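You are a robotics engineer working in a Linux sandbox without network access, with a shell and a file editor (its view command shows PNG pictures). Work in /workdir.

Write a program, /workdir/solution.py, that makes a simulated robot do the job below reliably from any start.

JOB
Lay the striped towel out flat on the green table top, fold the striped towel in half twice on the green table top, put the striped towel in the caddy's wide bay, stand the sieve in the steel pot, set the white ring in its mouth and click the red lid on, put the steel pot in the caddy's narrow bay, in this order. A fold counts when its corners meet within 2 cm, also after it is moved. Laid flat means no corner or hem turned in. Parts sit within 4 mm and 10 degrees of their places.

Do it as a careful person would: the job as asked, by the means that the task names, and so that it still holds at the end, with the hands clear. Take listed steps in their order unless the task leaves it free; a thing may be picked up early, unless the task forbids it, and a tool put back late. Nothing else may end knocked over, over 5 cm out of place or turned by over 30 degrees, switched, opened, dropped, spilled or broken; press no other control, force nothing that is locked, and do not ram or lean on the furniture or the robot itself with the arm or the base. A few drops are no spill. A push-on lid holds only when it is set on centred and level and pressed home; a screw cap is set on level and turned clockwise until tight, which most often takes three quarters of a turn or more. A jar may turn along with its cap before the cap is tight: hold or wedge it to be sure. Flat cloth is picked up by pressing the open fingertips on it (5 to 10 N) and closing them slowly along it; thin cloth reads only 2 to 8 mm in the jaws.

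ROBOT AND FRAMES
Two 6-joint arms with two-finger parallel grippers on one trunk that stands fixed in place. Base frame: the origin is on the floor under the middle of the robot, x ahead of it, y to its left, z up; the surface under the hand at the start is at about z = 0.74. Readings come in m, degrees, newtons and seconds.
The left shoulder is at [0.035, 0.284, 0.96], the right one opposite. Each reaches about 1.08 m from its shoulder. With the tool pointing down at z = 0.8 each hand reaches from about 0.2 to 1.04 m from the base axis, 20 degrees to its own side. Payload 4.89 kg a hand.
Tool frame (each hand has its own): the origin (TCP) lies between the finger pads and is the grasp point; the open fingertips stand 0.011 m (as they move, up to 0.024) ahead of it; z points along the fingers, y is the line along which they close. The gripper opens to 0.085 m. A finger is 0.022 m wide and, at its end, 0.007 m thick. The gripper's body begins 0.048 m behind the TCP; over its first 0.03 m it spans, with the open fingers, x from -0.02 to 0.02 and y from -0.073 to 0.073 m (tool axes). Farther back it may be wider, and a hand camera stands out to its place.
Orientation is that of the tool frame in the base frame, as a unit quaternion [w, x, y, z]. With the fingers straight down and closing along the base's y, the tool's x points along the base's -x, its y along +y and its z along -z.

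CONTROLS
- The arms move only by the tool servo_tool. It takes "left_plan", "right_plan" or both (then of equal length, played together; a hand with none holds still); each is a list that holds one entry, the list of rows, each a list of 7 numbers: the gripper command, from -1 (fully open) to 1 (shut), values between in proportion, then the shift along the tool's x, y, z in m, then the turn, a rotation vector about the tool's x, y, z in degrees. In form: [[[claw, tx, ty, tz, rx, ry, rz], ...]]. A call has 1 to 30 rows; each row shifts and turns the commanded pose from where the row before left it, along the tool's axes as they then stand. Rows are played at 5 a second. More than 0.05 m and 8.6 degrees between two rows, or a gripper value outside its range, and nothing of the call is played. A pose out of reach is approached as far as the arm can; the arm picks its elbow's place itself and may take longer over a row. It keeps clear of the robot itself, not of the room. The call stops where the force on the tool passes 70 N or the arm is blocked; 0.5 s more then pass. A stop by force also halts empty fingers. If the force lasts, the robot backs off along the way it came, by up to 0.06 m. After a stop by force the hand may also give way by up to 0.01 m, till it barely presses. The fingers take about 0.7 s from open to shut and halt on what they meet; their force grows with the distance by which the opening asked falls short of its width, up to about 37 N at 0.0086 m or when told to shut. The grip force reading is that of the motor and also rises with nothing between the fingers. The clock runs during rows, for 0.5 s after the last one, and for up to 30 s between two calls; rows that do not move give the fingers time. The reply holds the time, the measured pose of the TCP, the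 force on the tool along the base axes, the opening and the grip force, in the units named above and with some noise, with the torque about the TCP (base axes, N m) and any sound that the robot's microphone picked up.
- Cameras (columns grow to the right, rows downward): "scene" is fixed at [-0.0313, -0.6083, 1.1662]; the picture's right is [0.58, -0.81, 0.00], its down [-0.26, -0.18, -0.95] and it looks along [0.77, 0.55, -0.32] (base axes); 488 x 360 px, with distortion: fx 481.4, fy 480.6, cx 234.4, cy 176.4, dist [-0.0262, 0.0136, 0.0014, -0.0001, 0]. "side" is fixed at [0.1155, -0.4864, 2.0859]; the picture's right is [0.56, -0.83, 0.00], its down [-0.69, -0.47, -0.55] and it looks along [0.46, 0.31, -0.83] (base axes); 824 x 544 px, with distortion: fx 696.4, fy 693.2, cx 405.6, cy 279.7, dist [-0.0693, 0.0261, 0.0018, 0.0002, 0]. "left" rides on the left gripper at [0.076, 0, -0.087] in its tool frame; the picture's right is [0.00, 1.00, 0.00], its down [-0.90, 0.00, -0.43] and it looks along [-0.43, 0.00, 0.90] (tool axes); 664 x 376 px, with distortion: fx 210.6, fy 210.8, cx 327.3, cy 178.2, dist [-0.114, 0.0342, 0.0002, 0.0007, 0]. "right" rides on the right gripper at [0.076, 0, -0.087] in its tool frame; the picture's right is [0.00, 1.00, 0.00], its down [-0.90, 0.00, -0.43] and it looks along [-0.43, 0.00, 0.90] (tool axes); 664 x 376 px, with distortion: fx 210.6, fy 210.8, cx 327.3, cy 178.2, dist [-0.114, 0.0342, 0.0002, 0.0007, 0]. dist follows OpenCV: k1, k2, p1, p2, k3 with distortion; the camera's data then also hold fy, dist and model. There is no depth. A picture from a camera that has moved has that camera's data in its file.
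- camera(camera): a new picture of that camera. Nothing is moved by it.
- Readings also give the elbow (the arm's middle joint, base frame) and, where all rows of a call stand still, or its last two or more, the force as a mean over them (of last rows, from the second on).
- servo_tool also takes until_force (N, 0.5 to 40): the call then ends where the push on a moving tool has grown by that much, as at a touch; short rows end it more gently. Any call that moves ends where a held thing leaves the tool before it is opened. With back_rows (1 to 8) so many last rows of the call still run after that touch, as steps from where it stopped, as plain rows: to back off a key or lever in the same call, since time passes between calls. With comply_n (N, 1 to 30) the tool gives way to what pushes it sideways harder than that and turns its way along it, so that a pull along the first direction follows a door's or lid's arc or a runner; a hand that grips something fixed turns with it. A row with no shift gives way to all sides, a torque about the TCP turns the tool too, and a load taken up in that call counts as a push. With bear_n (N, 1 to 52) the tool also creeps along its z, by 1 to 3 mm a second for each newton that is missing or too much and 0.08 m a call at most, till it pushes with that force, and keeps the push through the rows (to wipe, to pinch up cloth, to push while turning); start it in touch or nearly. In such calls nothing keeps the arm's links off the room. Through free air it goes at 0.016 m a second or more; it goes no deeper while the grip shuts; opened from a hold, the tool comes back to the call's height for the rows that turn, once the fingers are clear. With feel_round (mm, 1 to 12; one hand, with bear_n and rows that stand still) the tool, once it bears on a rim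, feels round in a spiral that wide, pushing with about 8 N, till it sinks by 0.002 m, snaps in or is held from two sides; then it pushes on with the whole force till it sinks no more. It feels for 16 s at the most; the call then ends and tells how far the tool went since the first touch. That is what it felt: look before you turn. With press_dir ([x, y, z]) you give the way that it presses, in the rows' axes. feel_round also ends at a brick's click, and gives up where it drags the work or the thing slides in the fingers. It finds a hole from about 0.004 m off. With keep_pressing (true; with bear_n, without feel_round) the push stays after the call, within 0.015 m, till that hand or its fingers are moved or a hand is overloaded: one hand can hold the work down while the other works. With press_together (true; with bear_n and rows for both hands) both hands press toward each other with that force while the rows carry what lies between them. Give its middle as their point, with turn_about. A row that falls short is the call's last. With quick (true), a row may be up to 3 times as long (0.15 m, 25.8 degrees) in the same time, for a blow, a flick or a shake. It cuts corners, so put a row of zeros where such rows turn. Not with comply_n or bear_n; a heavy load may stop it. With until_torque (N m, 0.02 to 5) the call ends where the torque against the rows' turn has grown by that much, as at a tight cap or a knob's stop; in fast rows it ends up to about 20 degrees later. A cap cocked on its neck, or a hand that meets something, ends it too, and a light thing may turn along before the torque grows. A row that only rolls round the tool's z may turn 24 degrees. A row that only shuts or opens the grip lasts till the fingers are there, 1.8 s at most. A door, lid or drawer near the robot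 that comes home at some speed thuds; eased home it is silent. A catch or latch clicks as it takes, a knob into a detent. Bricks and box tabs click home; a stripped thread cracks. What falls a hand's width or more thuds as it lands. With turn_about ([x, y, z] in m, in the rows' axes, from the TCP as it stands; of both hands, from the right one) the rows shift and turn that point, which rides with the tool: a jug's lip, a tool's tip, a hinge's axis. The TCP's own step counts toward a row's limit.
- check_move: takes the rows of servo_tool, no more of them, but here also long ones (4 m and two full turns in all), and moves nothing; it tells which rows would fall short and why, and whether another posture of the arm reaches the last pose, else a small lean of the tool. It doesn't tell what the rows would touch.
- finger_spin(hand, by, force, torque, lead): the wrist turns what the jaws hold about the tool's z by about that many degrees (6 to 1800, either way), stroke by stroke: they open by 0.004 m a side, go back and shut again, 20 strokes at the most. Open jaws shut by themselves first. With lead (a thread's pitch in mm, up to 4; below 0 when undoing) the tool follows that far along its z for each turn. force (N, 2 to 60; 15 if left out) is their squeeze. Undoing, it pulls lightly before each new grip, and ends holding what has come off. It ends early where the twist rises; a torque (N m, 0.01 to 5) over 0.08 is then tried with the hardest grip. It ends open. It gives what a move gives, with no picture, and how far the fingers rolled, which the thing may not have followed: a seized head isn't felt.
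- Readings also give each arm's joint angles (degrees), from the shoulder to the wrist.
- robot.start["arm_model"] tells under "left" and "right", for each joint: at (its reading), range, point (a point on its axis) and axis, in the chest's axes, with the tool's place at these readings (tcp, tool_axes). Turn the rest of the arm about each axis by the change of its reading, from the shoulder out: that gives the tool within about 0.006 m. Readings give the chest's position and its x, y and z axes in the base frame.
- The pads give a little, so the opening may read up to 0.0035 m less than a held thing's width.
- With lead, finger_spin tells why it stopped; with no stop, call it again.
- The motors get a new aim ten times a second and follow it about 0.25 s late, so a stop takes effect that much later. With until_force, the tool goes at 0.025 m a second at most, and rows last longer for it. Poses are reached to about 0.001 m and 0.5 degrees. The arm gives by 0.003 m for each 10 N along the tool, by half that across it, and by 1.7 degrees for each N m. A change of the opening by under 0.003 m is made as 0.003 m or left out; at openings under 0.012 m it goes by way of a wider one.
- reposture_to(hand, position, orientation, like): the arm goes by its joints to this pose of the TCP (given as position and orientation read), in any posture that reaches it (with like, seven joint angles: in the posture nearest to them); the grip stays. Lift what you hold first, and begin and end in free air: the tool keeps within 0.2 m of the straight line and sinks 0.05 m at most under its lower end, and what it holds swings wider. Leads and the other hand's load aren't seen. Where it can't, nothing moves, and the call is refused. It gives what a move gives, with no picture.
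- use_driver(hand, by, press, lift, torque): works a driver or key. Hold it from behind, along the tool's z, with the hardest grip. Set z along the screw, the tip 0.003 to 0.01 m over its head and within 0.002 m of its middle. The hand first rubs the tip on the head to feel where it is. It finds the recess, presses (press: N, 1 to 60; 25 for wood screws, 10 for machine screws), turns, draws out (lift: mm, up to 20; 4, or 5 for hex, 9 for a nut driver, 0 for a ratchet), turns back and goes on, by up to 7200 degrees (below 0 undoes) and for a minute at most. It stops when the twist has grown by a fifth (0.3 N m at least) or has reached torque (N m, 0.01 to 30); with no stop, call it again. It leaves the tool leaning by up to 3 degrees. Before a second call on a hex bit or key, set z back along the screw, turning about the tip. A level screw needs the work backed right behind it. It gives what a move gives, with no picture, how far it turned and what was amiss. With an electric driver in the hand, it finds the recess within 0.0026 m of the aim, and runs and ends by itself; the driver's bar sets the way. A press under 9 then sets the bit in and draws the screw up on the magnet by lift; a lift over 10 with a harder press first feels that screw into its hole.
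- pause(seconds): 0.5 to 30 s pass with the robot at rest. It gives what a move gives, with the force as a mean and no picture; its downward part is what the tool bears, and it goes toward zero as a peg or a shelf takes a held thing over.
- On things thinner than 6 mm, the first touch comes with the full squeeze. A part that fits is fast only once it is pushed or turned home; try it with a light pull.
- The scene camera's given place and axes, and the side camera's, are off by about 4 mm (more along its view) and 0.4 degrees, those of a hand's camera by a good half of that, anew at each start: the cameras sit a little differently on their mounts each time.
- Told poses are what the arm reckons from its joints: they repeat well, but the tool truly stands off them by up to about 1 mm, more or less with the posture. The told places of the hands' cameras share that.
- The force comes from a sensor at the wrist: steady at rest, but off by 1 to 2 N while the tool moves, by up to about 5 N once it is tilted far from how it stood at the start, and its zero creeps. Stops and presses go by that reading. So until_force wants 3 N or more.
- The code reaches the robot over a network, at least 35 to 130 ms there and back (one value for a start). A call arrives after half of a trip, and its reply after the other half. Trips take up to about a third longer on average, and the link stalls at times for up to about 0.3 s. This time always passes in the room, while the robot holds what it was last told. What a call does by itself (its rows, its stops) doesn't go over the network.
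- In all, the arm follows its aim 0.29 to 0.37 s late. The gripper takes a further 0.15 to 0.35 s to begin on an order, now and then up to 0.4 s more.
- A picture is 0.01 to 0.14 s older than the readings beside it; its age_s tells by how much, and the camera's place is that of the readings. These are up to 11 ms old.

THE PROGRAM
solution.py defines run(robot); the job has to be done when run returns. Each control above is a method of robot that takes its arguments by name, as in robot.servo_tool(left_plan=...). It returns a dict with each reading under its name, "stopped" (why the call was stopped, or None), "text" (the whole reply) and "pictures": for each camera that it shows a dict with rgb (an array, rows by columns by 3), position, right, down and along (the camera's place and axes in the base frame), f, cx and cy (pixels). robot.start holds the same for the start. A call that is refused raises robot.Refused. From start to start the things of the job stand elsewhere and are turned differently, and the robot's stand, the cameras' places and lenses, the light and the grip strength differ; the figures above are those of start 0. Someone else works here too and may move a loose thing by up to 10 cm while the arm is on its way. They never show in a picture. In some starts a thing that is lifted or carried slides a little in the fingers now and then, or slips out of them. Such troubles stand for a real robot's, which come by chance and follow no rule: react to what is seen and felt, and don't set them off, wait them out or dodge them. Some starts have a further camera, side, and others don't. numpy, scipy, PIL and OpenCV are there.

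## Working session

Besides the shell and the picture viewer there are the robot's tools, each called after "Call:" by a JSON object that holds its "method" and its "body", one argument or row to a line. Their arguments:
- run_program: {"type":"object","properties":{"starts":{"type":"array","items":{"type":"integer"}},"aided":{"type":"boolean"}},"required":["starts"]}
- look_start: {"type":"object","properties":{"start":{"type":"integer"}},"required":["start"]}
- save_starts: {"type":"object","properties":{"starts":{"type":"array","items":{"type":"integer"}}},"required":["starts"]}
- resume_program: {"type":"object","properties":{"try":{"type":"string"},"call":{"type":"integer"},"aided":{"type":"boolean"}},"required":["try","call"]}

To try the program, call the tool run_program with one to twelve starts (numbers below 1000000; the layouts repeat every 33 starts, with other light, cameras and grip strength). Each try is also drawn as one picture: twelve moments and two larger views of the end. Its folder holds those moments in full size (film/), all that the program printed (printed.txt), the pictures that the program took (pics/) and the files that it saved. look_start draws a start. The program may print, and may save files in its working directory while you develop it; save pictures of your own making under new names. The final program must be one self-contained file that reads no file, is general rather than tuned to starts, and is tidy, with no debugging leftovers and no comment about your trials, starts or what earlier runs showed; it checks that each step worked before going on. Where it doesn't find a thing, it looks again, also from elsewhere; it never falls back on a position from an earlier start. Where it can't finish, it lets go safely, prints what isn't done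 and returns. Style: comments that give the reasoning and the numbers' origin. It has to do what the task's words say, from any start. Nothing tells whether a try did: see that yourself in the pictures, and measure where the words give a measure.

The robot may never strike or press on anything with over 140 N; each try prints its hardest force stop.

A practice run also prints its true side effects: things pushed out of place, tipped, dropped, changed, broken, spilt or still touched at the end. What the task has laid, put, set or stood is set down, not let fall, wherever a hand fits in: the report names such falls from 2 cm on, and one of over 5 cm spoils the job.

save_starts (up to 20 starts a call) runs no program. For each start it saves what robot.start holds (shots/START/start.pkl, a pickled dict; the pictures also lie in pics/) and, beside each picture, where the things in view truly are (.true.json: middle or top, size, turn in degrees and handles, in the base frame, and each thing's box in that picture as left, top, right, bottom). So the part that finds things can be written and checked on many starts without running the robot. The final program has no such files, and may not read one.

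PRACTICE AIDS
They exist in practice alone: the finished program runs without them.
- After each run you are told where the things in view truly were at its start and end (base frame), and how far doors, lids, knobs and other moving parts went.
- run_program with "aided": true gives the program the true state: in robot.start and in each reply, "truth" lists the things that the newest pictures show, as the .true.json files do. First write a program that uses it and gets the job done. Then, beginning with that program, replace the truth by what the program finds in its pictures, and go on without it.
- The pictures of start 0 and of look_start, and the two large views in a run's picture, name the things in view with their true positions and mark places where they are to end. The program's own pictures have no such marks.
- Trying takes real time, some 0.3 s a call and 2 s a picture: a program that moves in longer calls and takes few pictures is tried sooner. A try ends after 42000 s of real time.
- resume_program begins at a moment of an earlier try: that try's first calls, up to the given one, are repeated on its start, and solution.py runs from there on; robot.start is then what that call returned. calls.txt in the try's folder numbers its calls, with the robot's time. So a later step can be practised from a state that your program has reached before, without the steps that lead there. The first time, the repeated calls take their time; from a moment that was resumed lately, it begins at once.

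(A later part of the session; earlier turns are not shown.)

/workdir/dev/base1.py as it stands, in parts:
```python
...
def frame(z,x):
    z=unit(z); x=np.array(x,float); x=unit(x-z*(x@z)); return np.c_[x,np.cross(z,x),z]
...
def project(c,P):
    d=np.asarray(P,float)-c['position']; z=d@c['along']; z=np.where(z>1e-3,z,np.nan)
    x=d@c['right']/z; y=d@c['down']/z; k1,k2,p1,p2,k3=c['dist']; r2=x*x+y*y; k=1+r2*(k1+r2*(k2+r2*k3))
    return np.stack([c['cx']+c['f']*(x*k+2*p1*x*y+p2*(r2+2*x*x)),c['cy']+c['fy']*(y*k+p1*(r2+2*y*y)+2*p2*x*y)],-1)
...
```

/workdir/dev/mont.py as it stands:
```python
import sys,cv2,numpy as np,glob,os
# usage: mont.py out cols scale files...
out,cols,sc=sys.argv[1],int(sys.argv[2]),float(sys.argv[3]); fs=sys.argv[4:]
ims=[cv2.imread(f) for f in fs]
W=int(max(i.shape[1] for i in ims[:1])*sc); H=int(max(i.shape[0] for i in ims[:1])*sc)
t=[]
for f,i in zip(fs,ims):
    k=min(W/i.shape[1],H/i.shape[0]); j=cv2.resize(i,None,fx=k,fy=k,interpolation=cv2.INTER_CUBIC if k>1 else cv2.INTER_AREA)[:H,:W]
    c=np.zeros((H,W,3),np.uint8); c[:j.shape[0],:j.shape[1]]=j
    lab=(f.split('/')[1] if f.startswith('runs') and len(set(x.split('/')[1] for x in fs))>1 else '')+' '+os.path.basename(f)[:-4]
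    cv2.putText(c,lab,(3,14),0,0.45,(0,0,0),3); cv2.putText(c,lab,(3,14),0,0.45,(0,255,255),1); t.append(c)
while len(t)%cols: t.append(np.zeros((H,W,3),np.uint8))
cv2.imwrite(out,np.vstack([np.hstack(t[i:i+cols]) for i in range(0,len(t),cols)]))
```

View /workdir/dev/m.png

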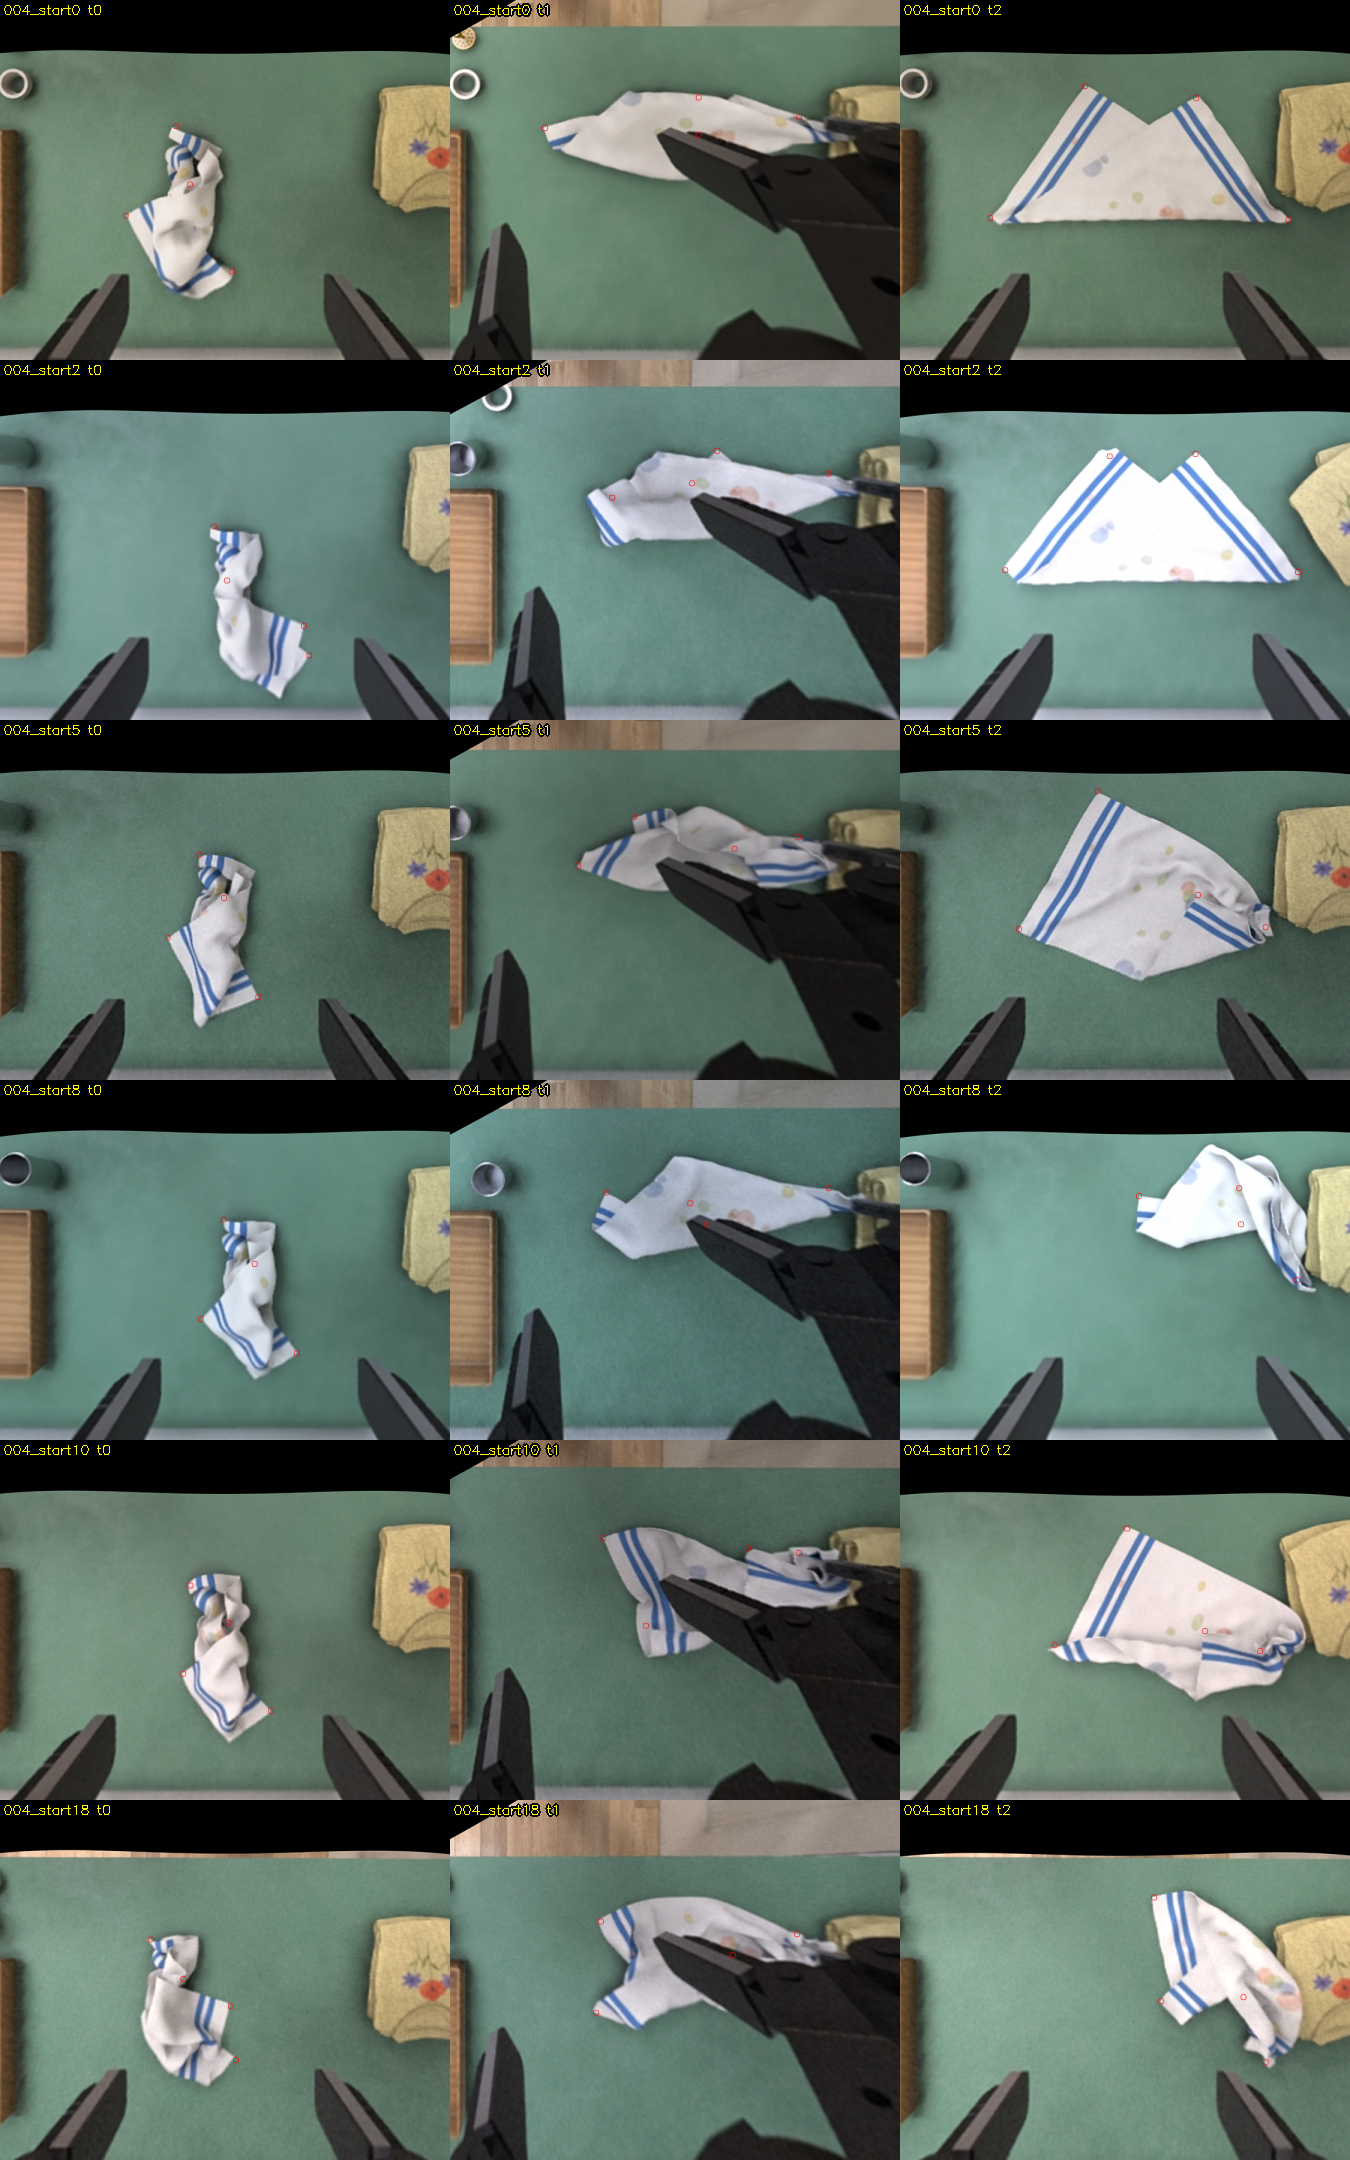

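```bash
cd /workdir
python3 - <<'E'
import cv2,numpy as np,json
im=cv2.imread('runs/004_start0/t2.png')
# corner D (0.704,0.158), C (0.923,0.0)
D=np.array([0.704,0.158]);C=np.array([0.923,0.0]);u=(C-D)/np.linalg.norm(C-D);v=np.array([-u[1],u[0]])
for a in (0.04,0.1):
  print([ (k,)+tuple(int(x) for x in im[int(round((D+a*u+k/1000*v)[0]*1000-560)),int(round((D+a*u+k/1000*v)[1]*1000+150))][::-1]) for k in range(-6,60,2)])
cv2.imwrite('dev/m.png',cv2.resize(im[80:400,120:700],None,fx=2.5,fy=2.5,interpolation=cv2.INTER_CUBIC))
E
ls runs/004_start0/pics; cat runs/004_start0/calls.txt | tail -3
```

```text
[(-6, 94, 116, 96), (-4, 91, 112, 92), (-2, 119, 127, 111), (0, 196, 192, 181), (2, 202, 195, 185), (4, 205, 194, 186), (6, 207, 196, 188), (8, 207, 196, 190), (10, 209, 197, 190), (12, 208, 199, 191), (14, 207, 197, 188), (16, 207, 197, 188), (18, 208, 197, 189), (20, 209, 200, 191), (22, 203, 198, 195), (24, 146, 154, 171), (26, 77, 104, 146), (28, 75, 107, 152), (30, 73, 104, 146), (32, 92, 113, 145), (34, 137, 149, 168), (36, 211, 207, 202), (38, 211, 204, 198), (40, 191, 192, 194), (42, 120, 135, 158), (44, 82, 106, 141), (46, 73, 104, 147), (48, 72, 101, 143), (50, 82, 106, 141), (52, 143, 153, 167), (54, 186, 186, 188), (56, 206, 197, 189), (58, 207, 197, 188)]
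[(-6, 104, 125, 103), (-4, 105, 127, 104), (-2, 104, 123, 102), (0, 117, 129, 111), (2, 198, 198, 186), (4, 219, 210, 201), (6, 217, 207, 198), (8, 219, 209, 200), (10, 220, 210, 202), (12, 222, 211, 203), (14, 220, 209, 203), (16, 220, 210, 205), (18, 220, 209, 203), (20, 223, 214, 207), (22, 224, 216, 213), (24, 191, 194, 203), (26, 105, 125, 155), (28, 80, 107, 146), (30, 79, 111, 155), (32, 77, 105, 150), (34, 103, 121, 149), (36, 180, 183, 190), (38, 207, 201, 200), (40, 212, 205, 201), (42, 168, 174, 186), (44, 119, 133, 158), (46, 79, 106, 147), (48, 80, 111, 154), (50, 78, 109, 152), (52, 114, 132, 159), (54, 161, 169, 184), (56, 215, 209, 207), (58, 219, 209, 202)]
000_left.json
000_left.png
000_right.json
000_right.png
000_scene.json
000_scene.png
000_side.json
000_side.png
002_left.json
002_left.png
009_right.json
009_right.png
015_scene.json
015_scene.png
026_scene.json
026_scene.png
031_left.json
031_left.png
24 42.8 s servo_tool
25 45.4 s servo_tool
26 45.5 s camera
```

View /workdir/dev/m.png

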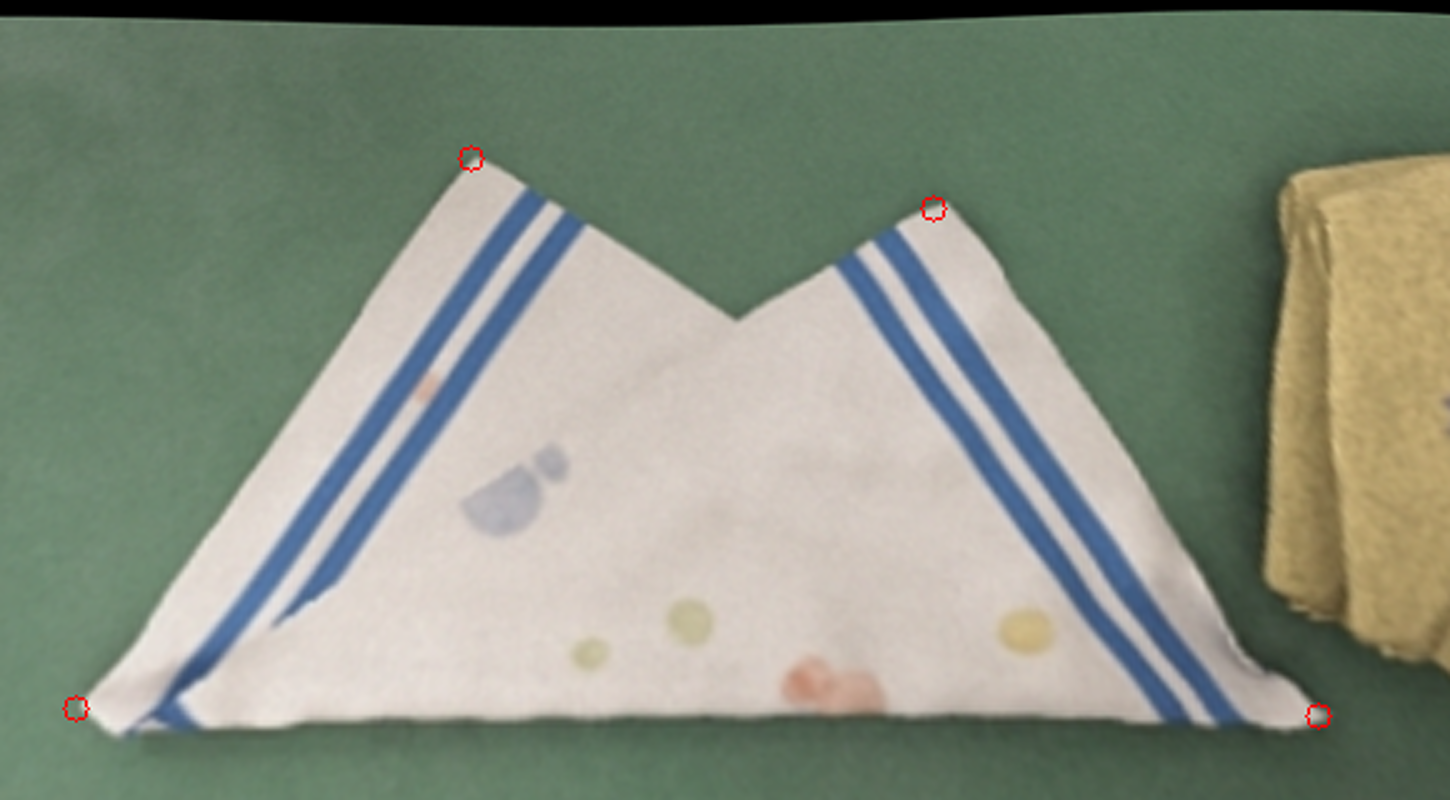

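```bash
cd /workdir; sed -n 7,14p runs/004_start18/printed.txt | cut -c1-260; mkdir -p src; cat > src/a_geom.py <<'E'
import cv2
import numpy as np
from scipy.spatial.transform import Rotation

# ----------------------------------------------------------------------------------------------
# Geometry. Lengths are in m, angles in degrees, all in the base frame.
# ----------------------------------------------------------------------------------------------

HANDS = ("left", "right")
TABLE_Z = 0.74                     # given with the task; every contact with the top is made by force
UP = np.array([0.0, 0.0, 1.0])
DOWN = np.diag([-1.0, 1.0, -1.0])  # fingers down, closing along y, camera on the robot's side
OPEN = 0.085

# From the arm model: where each arm's first axis meets shoulder height, the sideways offset of the
# wrist, the two wrist links (the second with the hand) and the upper arm plus forearm (0.817).
ARM_BASE = {"left": np.array([0.06, 0.42, 0.96]), "right": np.array([0.06, -0.42, 0.96])}
WRIST_OFFSET, WRIST_LINK, HAND_LENGTH = 0.127, 0.1, 0.242
ARM_SPAN = 0.80                    # keeps the elbow some 20 degrees short of straight


class Trouble(Exception):
    """A step can't be finished; the text says what is amiss."""


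def unit(v):
    v = np.asarray(v, float)
    return v / max(np.linalg.norm(v), 1e-9)


def dist(a, b):
    return float(np.linalg.norm(np.asarray(a, float) - np.asarray(b, float)))


def heading(deg):
    return np.array([np.cos(np.radians(deg)), np.sin(np.radians(deg))])


def bearing(v):
    return float(np.degrees(np.arctan2(v[1], v[0])))


def across(v):
    """v turned a quarter turn anticlockwise."""
    return np.array([-v[1], v[0]])


def wrap(deg, period=360.0):
    return (deg + period / 2) % period - period / 2


def at(xy, z):
    return np.array([xy[0], xy[1], z], float)


def turn(axis, deg):
    return Rotation.from_rotvec(unit(axis) * np.radians(deg)).as_matrix()


def hand_axes(yaw=0.0, lean=0.0, toward=None):
    """Fingers down, turned by yaw, then leant so that they point to the bearing `toward`.

    Without `toward` the lean is about the closing line, which keeps both fingertips level.
    """
    h = heading(yaw if toward is None else toward)
    return turn([h[1], -h[0], 0], lean) @ turn(UP, yaw) @ DOWN


def tip_length(opening):
    """How far the fingertips stand ahead of the TCP: a 57 mm link, fitted to 0.011 and 0.024."""
    s = opening / 2 / 0.057 - 0.11
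    return 0.024 - 0.057 * (1 - np.sqrt(1 - s * s))


def radial(hand, p):
    return bearing(np.asarray(p)[:2] - ARM_BASE[hand][:2])


def reaches(hand, p, axes):
    """Whether upper arm and forearm span the way to the wrist for this pose of the TCP."""
    w = np.asarray(p) - HAND_LENGTH * axes[:, 2] - ARM_BASE[hand]
    swing = np.degrees(np.arcsin(min(1.0, WRIST_OFFSET / np.hypot(w[0], w[1]))))
    along = at(heading(bearing(w) + (swing if hand == "left" else -swing)), 0)
    w = w - WRIST_LINK * unit(np.cross(axes[:, 2], np.cross(UP, along)))
    return np.hypot(w @ along, w[2]) < ARM_SPAN


def least_lean(hand, p, yaw, toward=None, most=80):
    """The smallest lean with which the hand gets to p, or None."""
    for lean in range(0, most + 1, 2):
        if reaches(hand, p, hand_axes(yaw, lean, toward)):
            return lean
    return None


def carry_pose(hand, p, yaw=0.0):
    """The most upright pose at p, leaning away from the shoulder where reach asks for it."""
    toward = radial(hand, p)
    lean = least_lean(hand, p, yaw, toward)
    return np.array(p, float), hand_axes(yaw, 80 if lean is None else lean, toward)


def project(picture, points):
    """Pixels of points in a picture; NaN behind the camera or far outside its field."""
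    d = np.asarray(points, float) - picture["position"]
    depth = d @ picture["along"]
    depth = np.where(depth > 1e-3, depth, np.nan)
    x, y = d @ picture["right"] / depth, d @ picture["down"] / depth
    k1, k2, p1, p2, k3 = picture["dist"]
    r2 = x * x + y * y
    k = np.where(r2 < 4.5, 1 + r2 * (k1 + r2 * (k2 + r2 * k3)), np.nan)
    u = x * k + 2 * p1 * x * y + p2 * (r2 + 2 * x * x)
    v = y * k + p1 * (r2 + 2 * y * y) + 2 * p2 * x * y
    return np.stack([picture["cx"] + picture["f"] * u, picture["cy"] + picture["fy"] * v], -1)


E
cat > src/c_see.py <<'E'
# ----------------------------------------------------------------------------------------------
# Seeing the table: a hand camera's picture is redrawn as a map of a level plane.
# ----------------------------------------------------------------------------------------------

# Where the open gripper stands in its own camera's picture (left half; the right is its mirror).
OWN_FINGER = np.array([(0, 376), (0, 362), (122, 262), (172, 246), (226, 198), (263, 198),
                       (263, 252), (246, 292), (262, 303), (332, 303), (332, 376)])


def disc(radius_px):
    size = 2 * int(round(radius_px)) + 1
    return cv2.getStructuringElement(cv2.MORPH_ELLIPSE, (size, size))


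def grow(mask, radius_px):
    return cv2.dilate(mask.astype(np.uint8), disc(radius_px)) > 0


def shrink(mask, radius_px):
    return cv2.erode(mask.astype(np.uint8), disc(radius_px)) > 0


def blobs(mask, least_px):
    count, labels, stats, _ = cv2.connectedComponentsWithStats(mask.astype(np.uint8))
    return [labels == i for i in range(1, count) if stats[i, cv2.CC_STAT_AREA] >= least_px]


def outline(mask):
    """The (row, column) pixels round the mask's largest blob."""
    contours, _ = cv2.findContours(mask.astype(np.uint8), cv2.RETR_EXTERNAL, cv2.CHAIN_APPROX_NONE)
    return max(contours, key=cv2.contourArea)[:, 0, ::-1]


def filled(mask):
    out = np.zeros(mask.shape, np.uint8)
    contours, _ = cv2.findContours(mask.astype(np.uint8), cv2.RETR_EXTERNAL, cv2.CHAIN_APPROX_NONE)
    cv2.drawContours(out, contours, -1, 1, -1)
    return out > 0


class Map:
    """A picture redrawn on the plane at height z; rows run along x, columns along y.

    Colours are judged by logarithms of channel ratios, taken relative to the table's own colour,
    which drops out brightness, shadows and the camera's colour cast.
    """

    def __init__(self, picture, z=TABLE_Z + 0.002, box=(0.5, 1.26, -0.56, 0.86), cell=0.002):
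        self.origin, self.cell = np.array([box[0], box[2]]), cell
        self.eye = np.asarray(picture["position"], float)
        xs, ys = np.arange(box[0], box[1], cell), np.arange(box[2], box[3], cell)
        self.xy = np.stack(np.meshgrid(xs, ys, indexing="ij"), -1)
        points = np.dstack([self.xy, np.full(self.xy.shape[:2], z)])
        uv = np.nan_to_num(project(picture, points), nan=-9).astype(np.float32)
        rgb = picture["rgb"]
        free = np.ones(rgb.shape[:2], np.uint8)
        mirror = np.array([rgb.shape[1] - 9, 0]) + OWN_FINGER * [-1, 1]
        for side in (OWN_FINGER, mirror):
            cv2.fillPoly(free, [side.astype(np.int32)], 0)
        self.seen = shrink(cv2.remap(free, uv, None, cv2.INTER_NEAREST), 1)
        self.rgb = cv2.remap(rgb, uv, None, cv2.INTER_LINEAR)
        green, warm, light = self.tones(self.rgb)
        g, w, li = self.tones(rgb)
        top = (g > 0.1) & (w < 0.25) & (li > np.log(50)) & (free > 0)
        if top.sum() < 500:
            top = free > 0
        self.green = green / max(np.median(g[top]), 0.1)    # 1 on the table, 0 on grey and blue
        self.warm = warm - np.median(w[top])                # red over blue
        self.light = light - np.median(li[top])
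        self.table = self.seen & (self.green > 0.5) & (np.abs(self.warm) < 0.27)

    @staticmethod
    def tones(rgb):
        r, g, b = np.moveaxis(np.log(cv2.GaussianBlur(rgb.astype(np.float32), (0, 0), 0.6) + 4), -1, 0)
        return g - (r + b) / 2, r - b, (r + g + b) / 3

    def px(self, metres):
        return metres / self.cell

    def place(self, pixels):
        return self.origin + np.asarray(pixels) * self.cell

    def sample(self, layer, xy):
        """The layer's values at places (any shape, last axis x and y)."""
        i = np.rint((np.asarray(xy) - self.origin) / self.cell).astype(int)
        return layer[np.clip(i[..., 0], 0, layer.shape[0] - 1), np.clip(i[..., 1], 0, layer.shape[1] - 1)]

    def top(self):
        """The table top with all that stands on it: the hull of the large green patches."""
        patches = blobs(shrink(self.table, self.px(0.006)), 0.01 / self.cell ** 2)
        out = np.zeros(self.table.shape, np.uint8)
        if patches:
            points = np.argwhere(grow(np.any(patches, 0), self.px(0.006)))[:, ::-1]
            cv2.fillConvexPoly(out, cv2.convexHull(points.astype(np.int32)), 1)
        return out > 0


# ----------------------------------------------------------------------------------------------
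# Seeing the towel
# ----------------------------------------------------------------------------------------------

# Measured on the flat towel: its size, and the band that holds the two blue stripes, as distances
# from a short hem.
TOWEL_LONG, TOWEL_SHORT = 0.40, 0.27
STRIPES = (0.025, 0.053)


def patch(us, vs):
    return np.array([(u, v) for u in us for v in vs]) / 1000


class Corner:
    """A corner of the towel, with the directions in which its short and its long hem leave it."""

    def __init__(self, xy, short, long, score):
        self.xy, self.short, self.long, self.score = xy, short, long, score
        self.inward = unit(short + long)


class Towel:
    """The towel's silhouette in a map: the blob that is neither green nor brown and has most blue."""

    def __init__(self, view):
        self.view = view
        top = view.top()
        warm = view.seen & (view.warm > 0.36)
        # Stains are as warm as wood or yellow cloth, but under 4 cm across.
        others = blobs(warm, 0.0015 / view.cell ** 2)
        others = grow(filled(np.any(others, 0)), view.px(0.002)) if others else np.zeros_like(warm)
        cloth = (view.green < 0.5) | (view.light > 0.4) | (view.warm < -0.33)
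        cloth &= view.seen & top & ~others & (view.light > -0.75)
        cloth = grow(shrink(cloth, view.px(0.002)), view.px(0.002)) & cloth
        self.blue = cloth & (view.warm < -0.25) & (view.green < 0.6)
        found = blobs(cloth, 0.004 / view.cell ** 2)
        best = max(found, key=lambda b: (b & self.blue).sum(), default=None)
        self.found = best is not None and (best & self.blue).sum() * view.cell ** 2 > 1e-4
        if not self.found:
            return
        self.mask = filled(best)
        self.blue &= self.mask
        self.white = self.mask & ~self.blue
        self.bare = view.seen & ~self.mask
        self.rim = view.place(outline(self.mask))
        self.area = self.mask.sum() * view.cell ** 2
        self.centre = view.xy[self.mask].mean(0)
        self.whole = not (grow(self.mask, 2) & ~view.seen).any()
        self.obstacles = shrink(top & view.seen & ~view.table & ~grow(self.mask, view.px(0.008)), 1)

    def share(self, layer, origin, u, v, points):
        """The share of a patch (in the axes u and v from origin) that lies on the layer."""
        return float(self.view.sample(layer, origin + points[:, :1] * u + points[:, 1:] * v).mean())

    def corners(self):
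        """Corners on the silhouette, best first.

        A corner shows a white hem, then the stripes running out at the long hem, and table along
        both hems. That pattern is tried at every convex place of the rim, in every direction and
        mirrored; the product of the parts' shares is the score.
        """
        inner = np.arange(5, 30, 6)
        parts = [(self.white, patch(inner, (5, 10, 15, 20)), 1.0),
                 (self.blue, patch(inner, (28, 31, 46, 49)), 0.85),
                 (self.white, patch(inner, (59, 65)), 1.0),
                 (self.bare, patch(np.arange(-2, 32, 6), (-5, -10)), 1.0),
                 (self.bare, patch((-5, -10), np.arange(0, 54, 7)), 1.0)]
        ring = np.array([heading(a) for a in range(0, 360, 20)]) * 0.012
        convex = self.view.sample(self.mask, self.rim[:, None] + ring).mean(1) < 0.42
        spots = self.rim[convex]
        angles = np.arange(0, 360, 6)
        u = np.array([heading(a) for a in angles] * 2)
        v = np.array([heading(a + side) for side in (90, -90) for a in angles])
        score = np.ones((len(spots), len(u)))
        for layer, points, full in parts:
            offsets = points[None, :, :1] * u[:, None] + points[None, :, 1:] * v[:, None]
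            score *= np.minimum(1, self.view.sample(layer, spots[:, None, None] + offsets).mean(-1) / full)
        out = []
        while score.size and score.max() > 0.3:
            i = score.max(1).argmax()
            near = np.linalg.norm(spots - spots[i], axis=1) < 0.03
            best = score[i].max()
            # Neighbouring places and directions that fit about as well are averaged.
            same = (u @ u[score[i].argmax()] > 0.9) & (v @ v[score[i].argmax()] > 0.9)
            weight = np.maximum(score - 0.85 * best, 0) * near[:, None] * same
            short = unit(weight.sum(0) @ u)
            out.append(Corner(weight.sum(1) @ spots / weight.sum(), short, unit(weight.sum(0) @ v), best))
            score[near] = 0
        return out


E
cat > dev/util.py <<'E'
import json,glob,pickle,cv2,numpy as np,os
def load_src(*names):
    g={}
    for n in names: exec(compile(open('/workdir/src/'+n).read(),n,'exec'),g)
    return g
def loadpic(f):
    c=json.load(open(f[:-4]+'.json')); c={k:(np.array(v) if isinstance(v,list) else v) for k,v in c.items()}
    c['rgb']=cv2.imread(f)[:,:,::-1].copy(); return c
def tile(ims,cols):
    H=max(i.shape[0] for i in ims);W=max(i.shape[1] for i in ims); t=[]
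    for i in ims: c=np.zeros((H,W,3),np.uint8); c[:i.shape[0],:i.shape[1]]=i; t.append(c)
    while len(t)%cols: t.append(np.zeros((H,W,3),np.uint8))
    return np.vstack([np.hstack(t[i:i+cols]) for i in range(0,len(t),cols)])
E
cat > src/z_debug.py <<'E'
def draw_towel(t, corners=(), label='', marks=(), box=(0.58,1.14,-0.14,0.58), k=1.0):
    v=t.view; im=v.rgb[:,:,::-1].copy(); im[~v.seen]//=3
    im=cv2.resize(im,None,fx=k,fy=k,interpolation=cv2.INTER_CUBIC)
    P=lambda xy:(int(round(((xy[1]-v.origin[1])/v.cell+.5)*k-.5)),int(round(((xy[0]-v.origin[0])/v.cell+.5)*k-.5)))
    if t.found:
        cv2.polylines(im,[np.array([P(p) for p in t.rim])],True,(255,0,255),1)
        for c in corners:
            cv2.line(im,P(c.xy),P(c.xy+0.03*c.short),(0,0,255),1); cv2.line(im,P(c.xy),P(c.xy+0.05*c.long),(0,255,255),1)
            cv2.putText(im,f'{c.score:.2f}',P(c.xy-0.02*c.inward-[0,0.02]),0,0.35,(0,0,0),1)
    for m in marks: cv2.circle(im,P(m),3,(0,0,255),1)
    a=P((box[0],box[2])); b=P((box[1],box[3])); im=im[max(a[1],0):b[1],max(a[0],0):b[0]].copy()
    cv2.putText(im,label,(3,12),0,0.4,(0,0,0),3); cv2.putText(im,label,(3,12),0,0.4,(0,255,255),1)
    return im
E
cat > dev/t1.py <<'E'
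import sys,time; sys.path.insert(0,'dev')
from util import *
g=load_src('a_geom.py','c_see.py','z_debug.py'); globals().update(g)
ims=[]
for s in (0,2,5,8,10,18):
    for n in ('002_left','009_right','031_left'):
        c=loadpic(f'runs/004_start{s}/pics/{n}.png'); t0=time.time(); v=Map(c); t1=time.time(); t=Towel(v); t2=time.time(); cs=t.corners() if t.found else []
        ims.append(draw_towel(t,cs,f'{s} {n} {t.area/0.108:.2f} {t.whole}',k=1.2))
print(t1-t0,t2-t1,time.time()-t2)
cv2.imwrite('dev/m.png',tile(ims,3))
E
python3 dev/t1.py
```

```text
[6] t=20.0 dt=6.7 real 65 rows 25 l p=[0.8104, 0.4289, 0.7948] e=[ 0.4 -1.1 -5.2] F=[-0.4, 0.3, -0.1] w=0.0027 r p=[0.7397, -0.0004, 0.9802] e=[-0.3 -0.4  0.2] F=[0.0, -1.7, 0.1] w=0.0853  
[7] cam right
     {'own_corners': [[0.784, 0.428, 0.783], [0.819, 0.321, 0.766], [0.914, 0.093, 0.741], [0.763, 0.101, 0.741]], 'lies_open': 0.44, 'top_z': 0.785}
[8] t=22.7 dt=2.7 real 24 rows 14 r p=[0.8649, 0.0745, 0.8662] e=[-45.5 -26.6  97.4] F=[-1.0, -1.3, 0.6] w=0.0487  
      ['right hand out of reach, approached as far as the arm can: row 9 (row 9: joint 3 at its end (1 is at the shoulder); short by 0.021 m and 7.0 degrees)']
[9] t=24.2 dt=1.5 real 14 rows 2 r p=[0.8648, 0.0747, 0.8627] e=[-0.1  0.2 -3.5] F=[-0.2, -1.6, 0.8] w=0.0397  {'bear_n': 7}
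[10] t=26.8 dt=2.6 real 23 rows 7 r p=[0.8641, 0.0772, 0.8572] e=[-0.7  2.5 -5.9] F=[-0.2, -1.1, 0.3] w=0.0  {'bear_n': 7}
dist 0.36120678288204944Traceback (most recent call last):
  File "/workdir/dev/t1.py", line 7, in <module>
    c=loadpic(f'runs/004_start{s}/pics/{n}.png'); t0=time.time(); v=Map(c); t1=time.time(); t=Towel(v); t2=time.time(); cs=t.corners() if t.found else []
  File "/workdir/dev/util.py", line 7, in loadpic
    c=json.load(open(f[:-4]+'.json')); c={k:(np.array(v) if isinstance(v,list) else v) for k,v in c.items()}
                ~~~~^^^^^^^^^^^^^^^^
FileNotFoundError: [Errno 2] No such file or directory: 'runs/004_start2/pics/009_right.json'
```

View /workdir/dev/m.png

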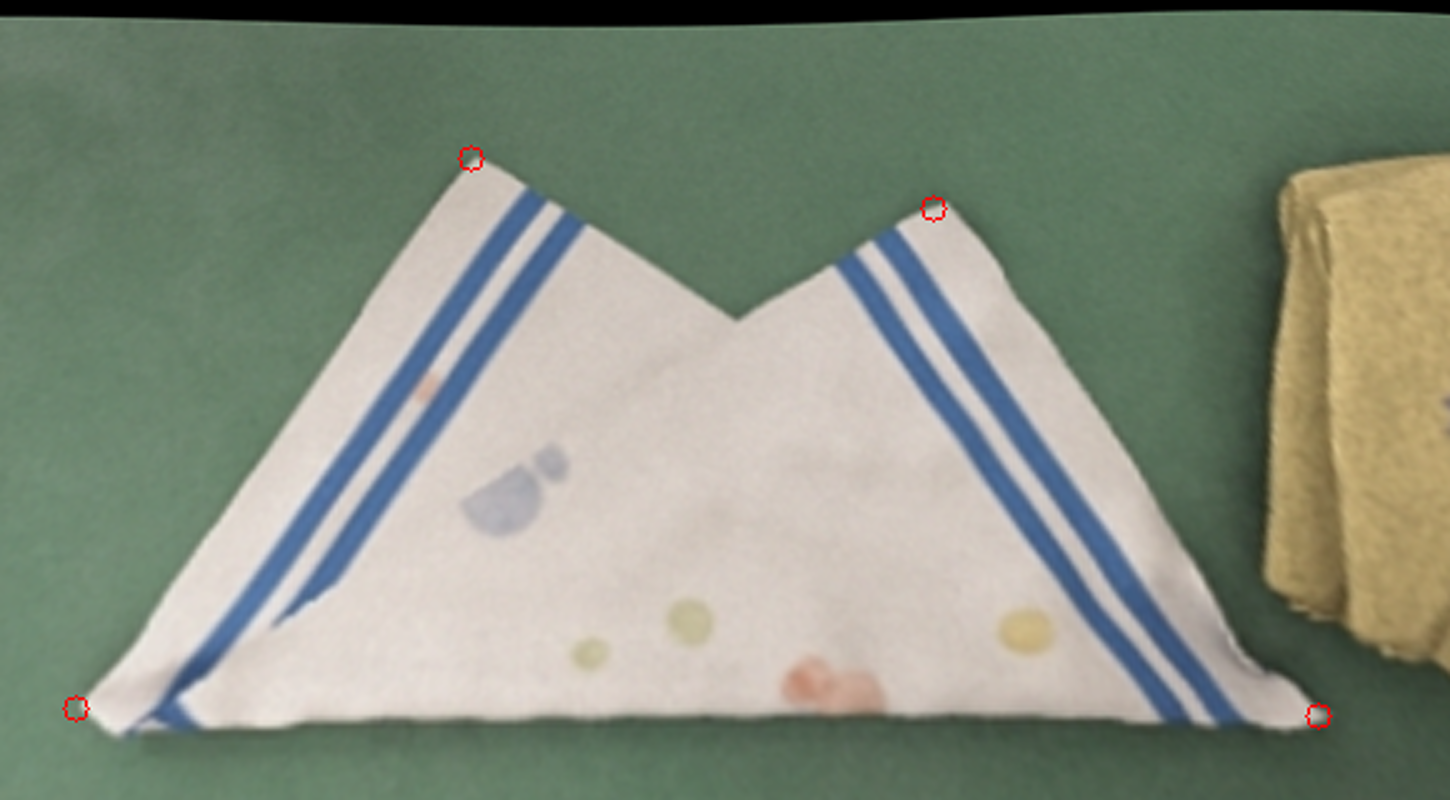

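```bash
cd /workdir; sed -i "s|for n in ('002_left','009_right','031_left'):|for f in [f for f in sorted(glob.glob(f'runs/004_start{s}/pics/*t.png')) if '/000' not in f]:|; s|c=loadpic(f'runs/004_start{s}/pics/{n}.png')|n=f[-12:]; c=loadpic(f)|" dev/t1.py; python3 dev/t1.py
```

```text
0.034801483154296875 0.012886285781860352 0.018057584762573242
```

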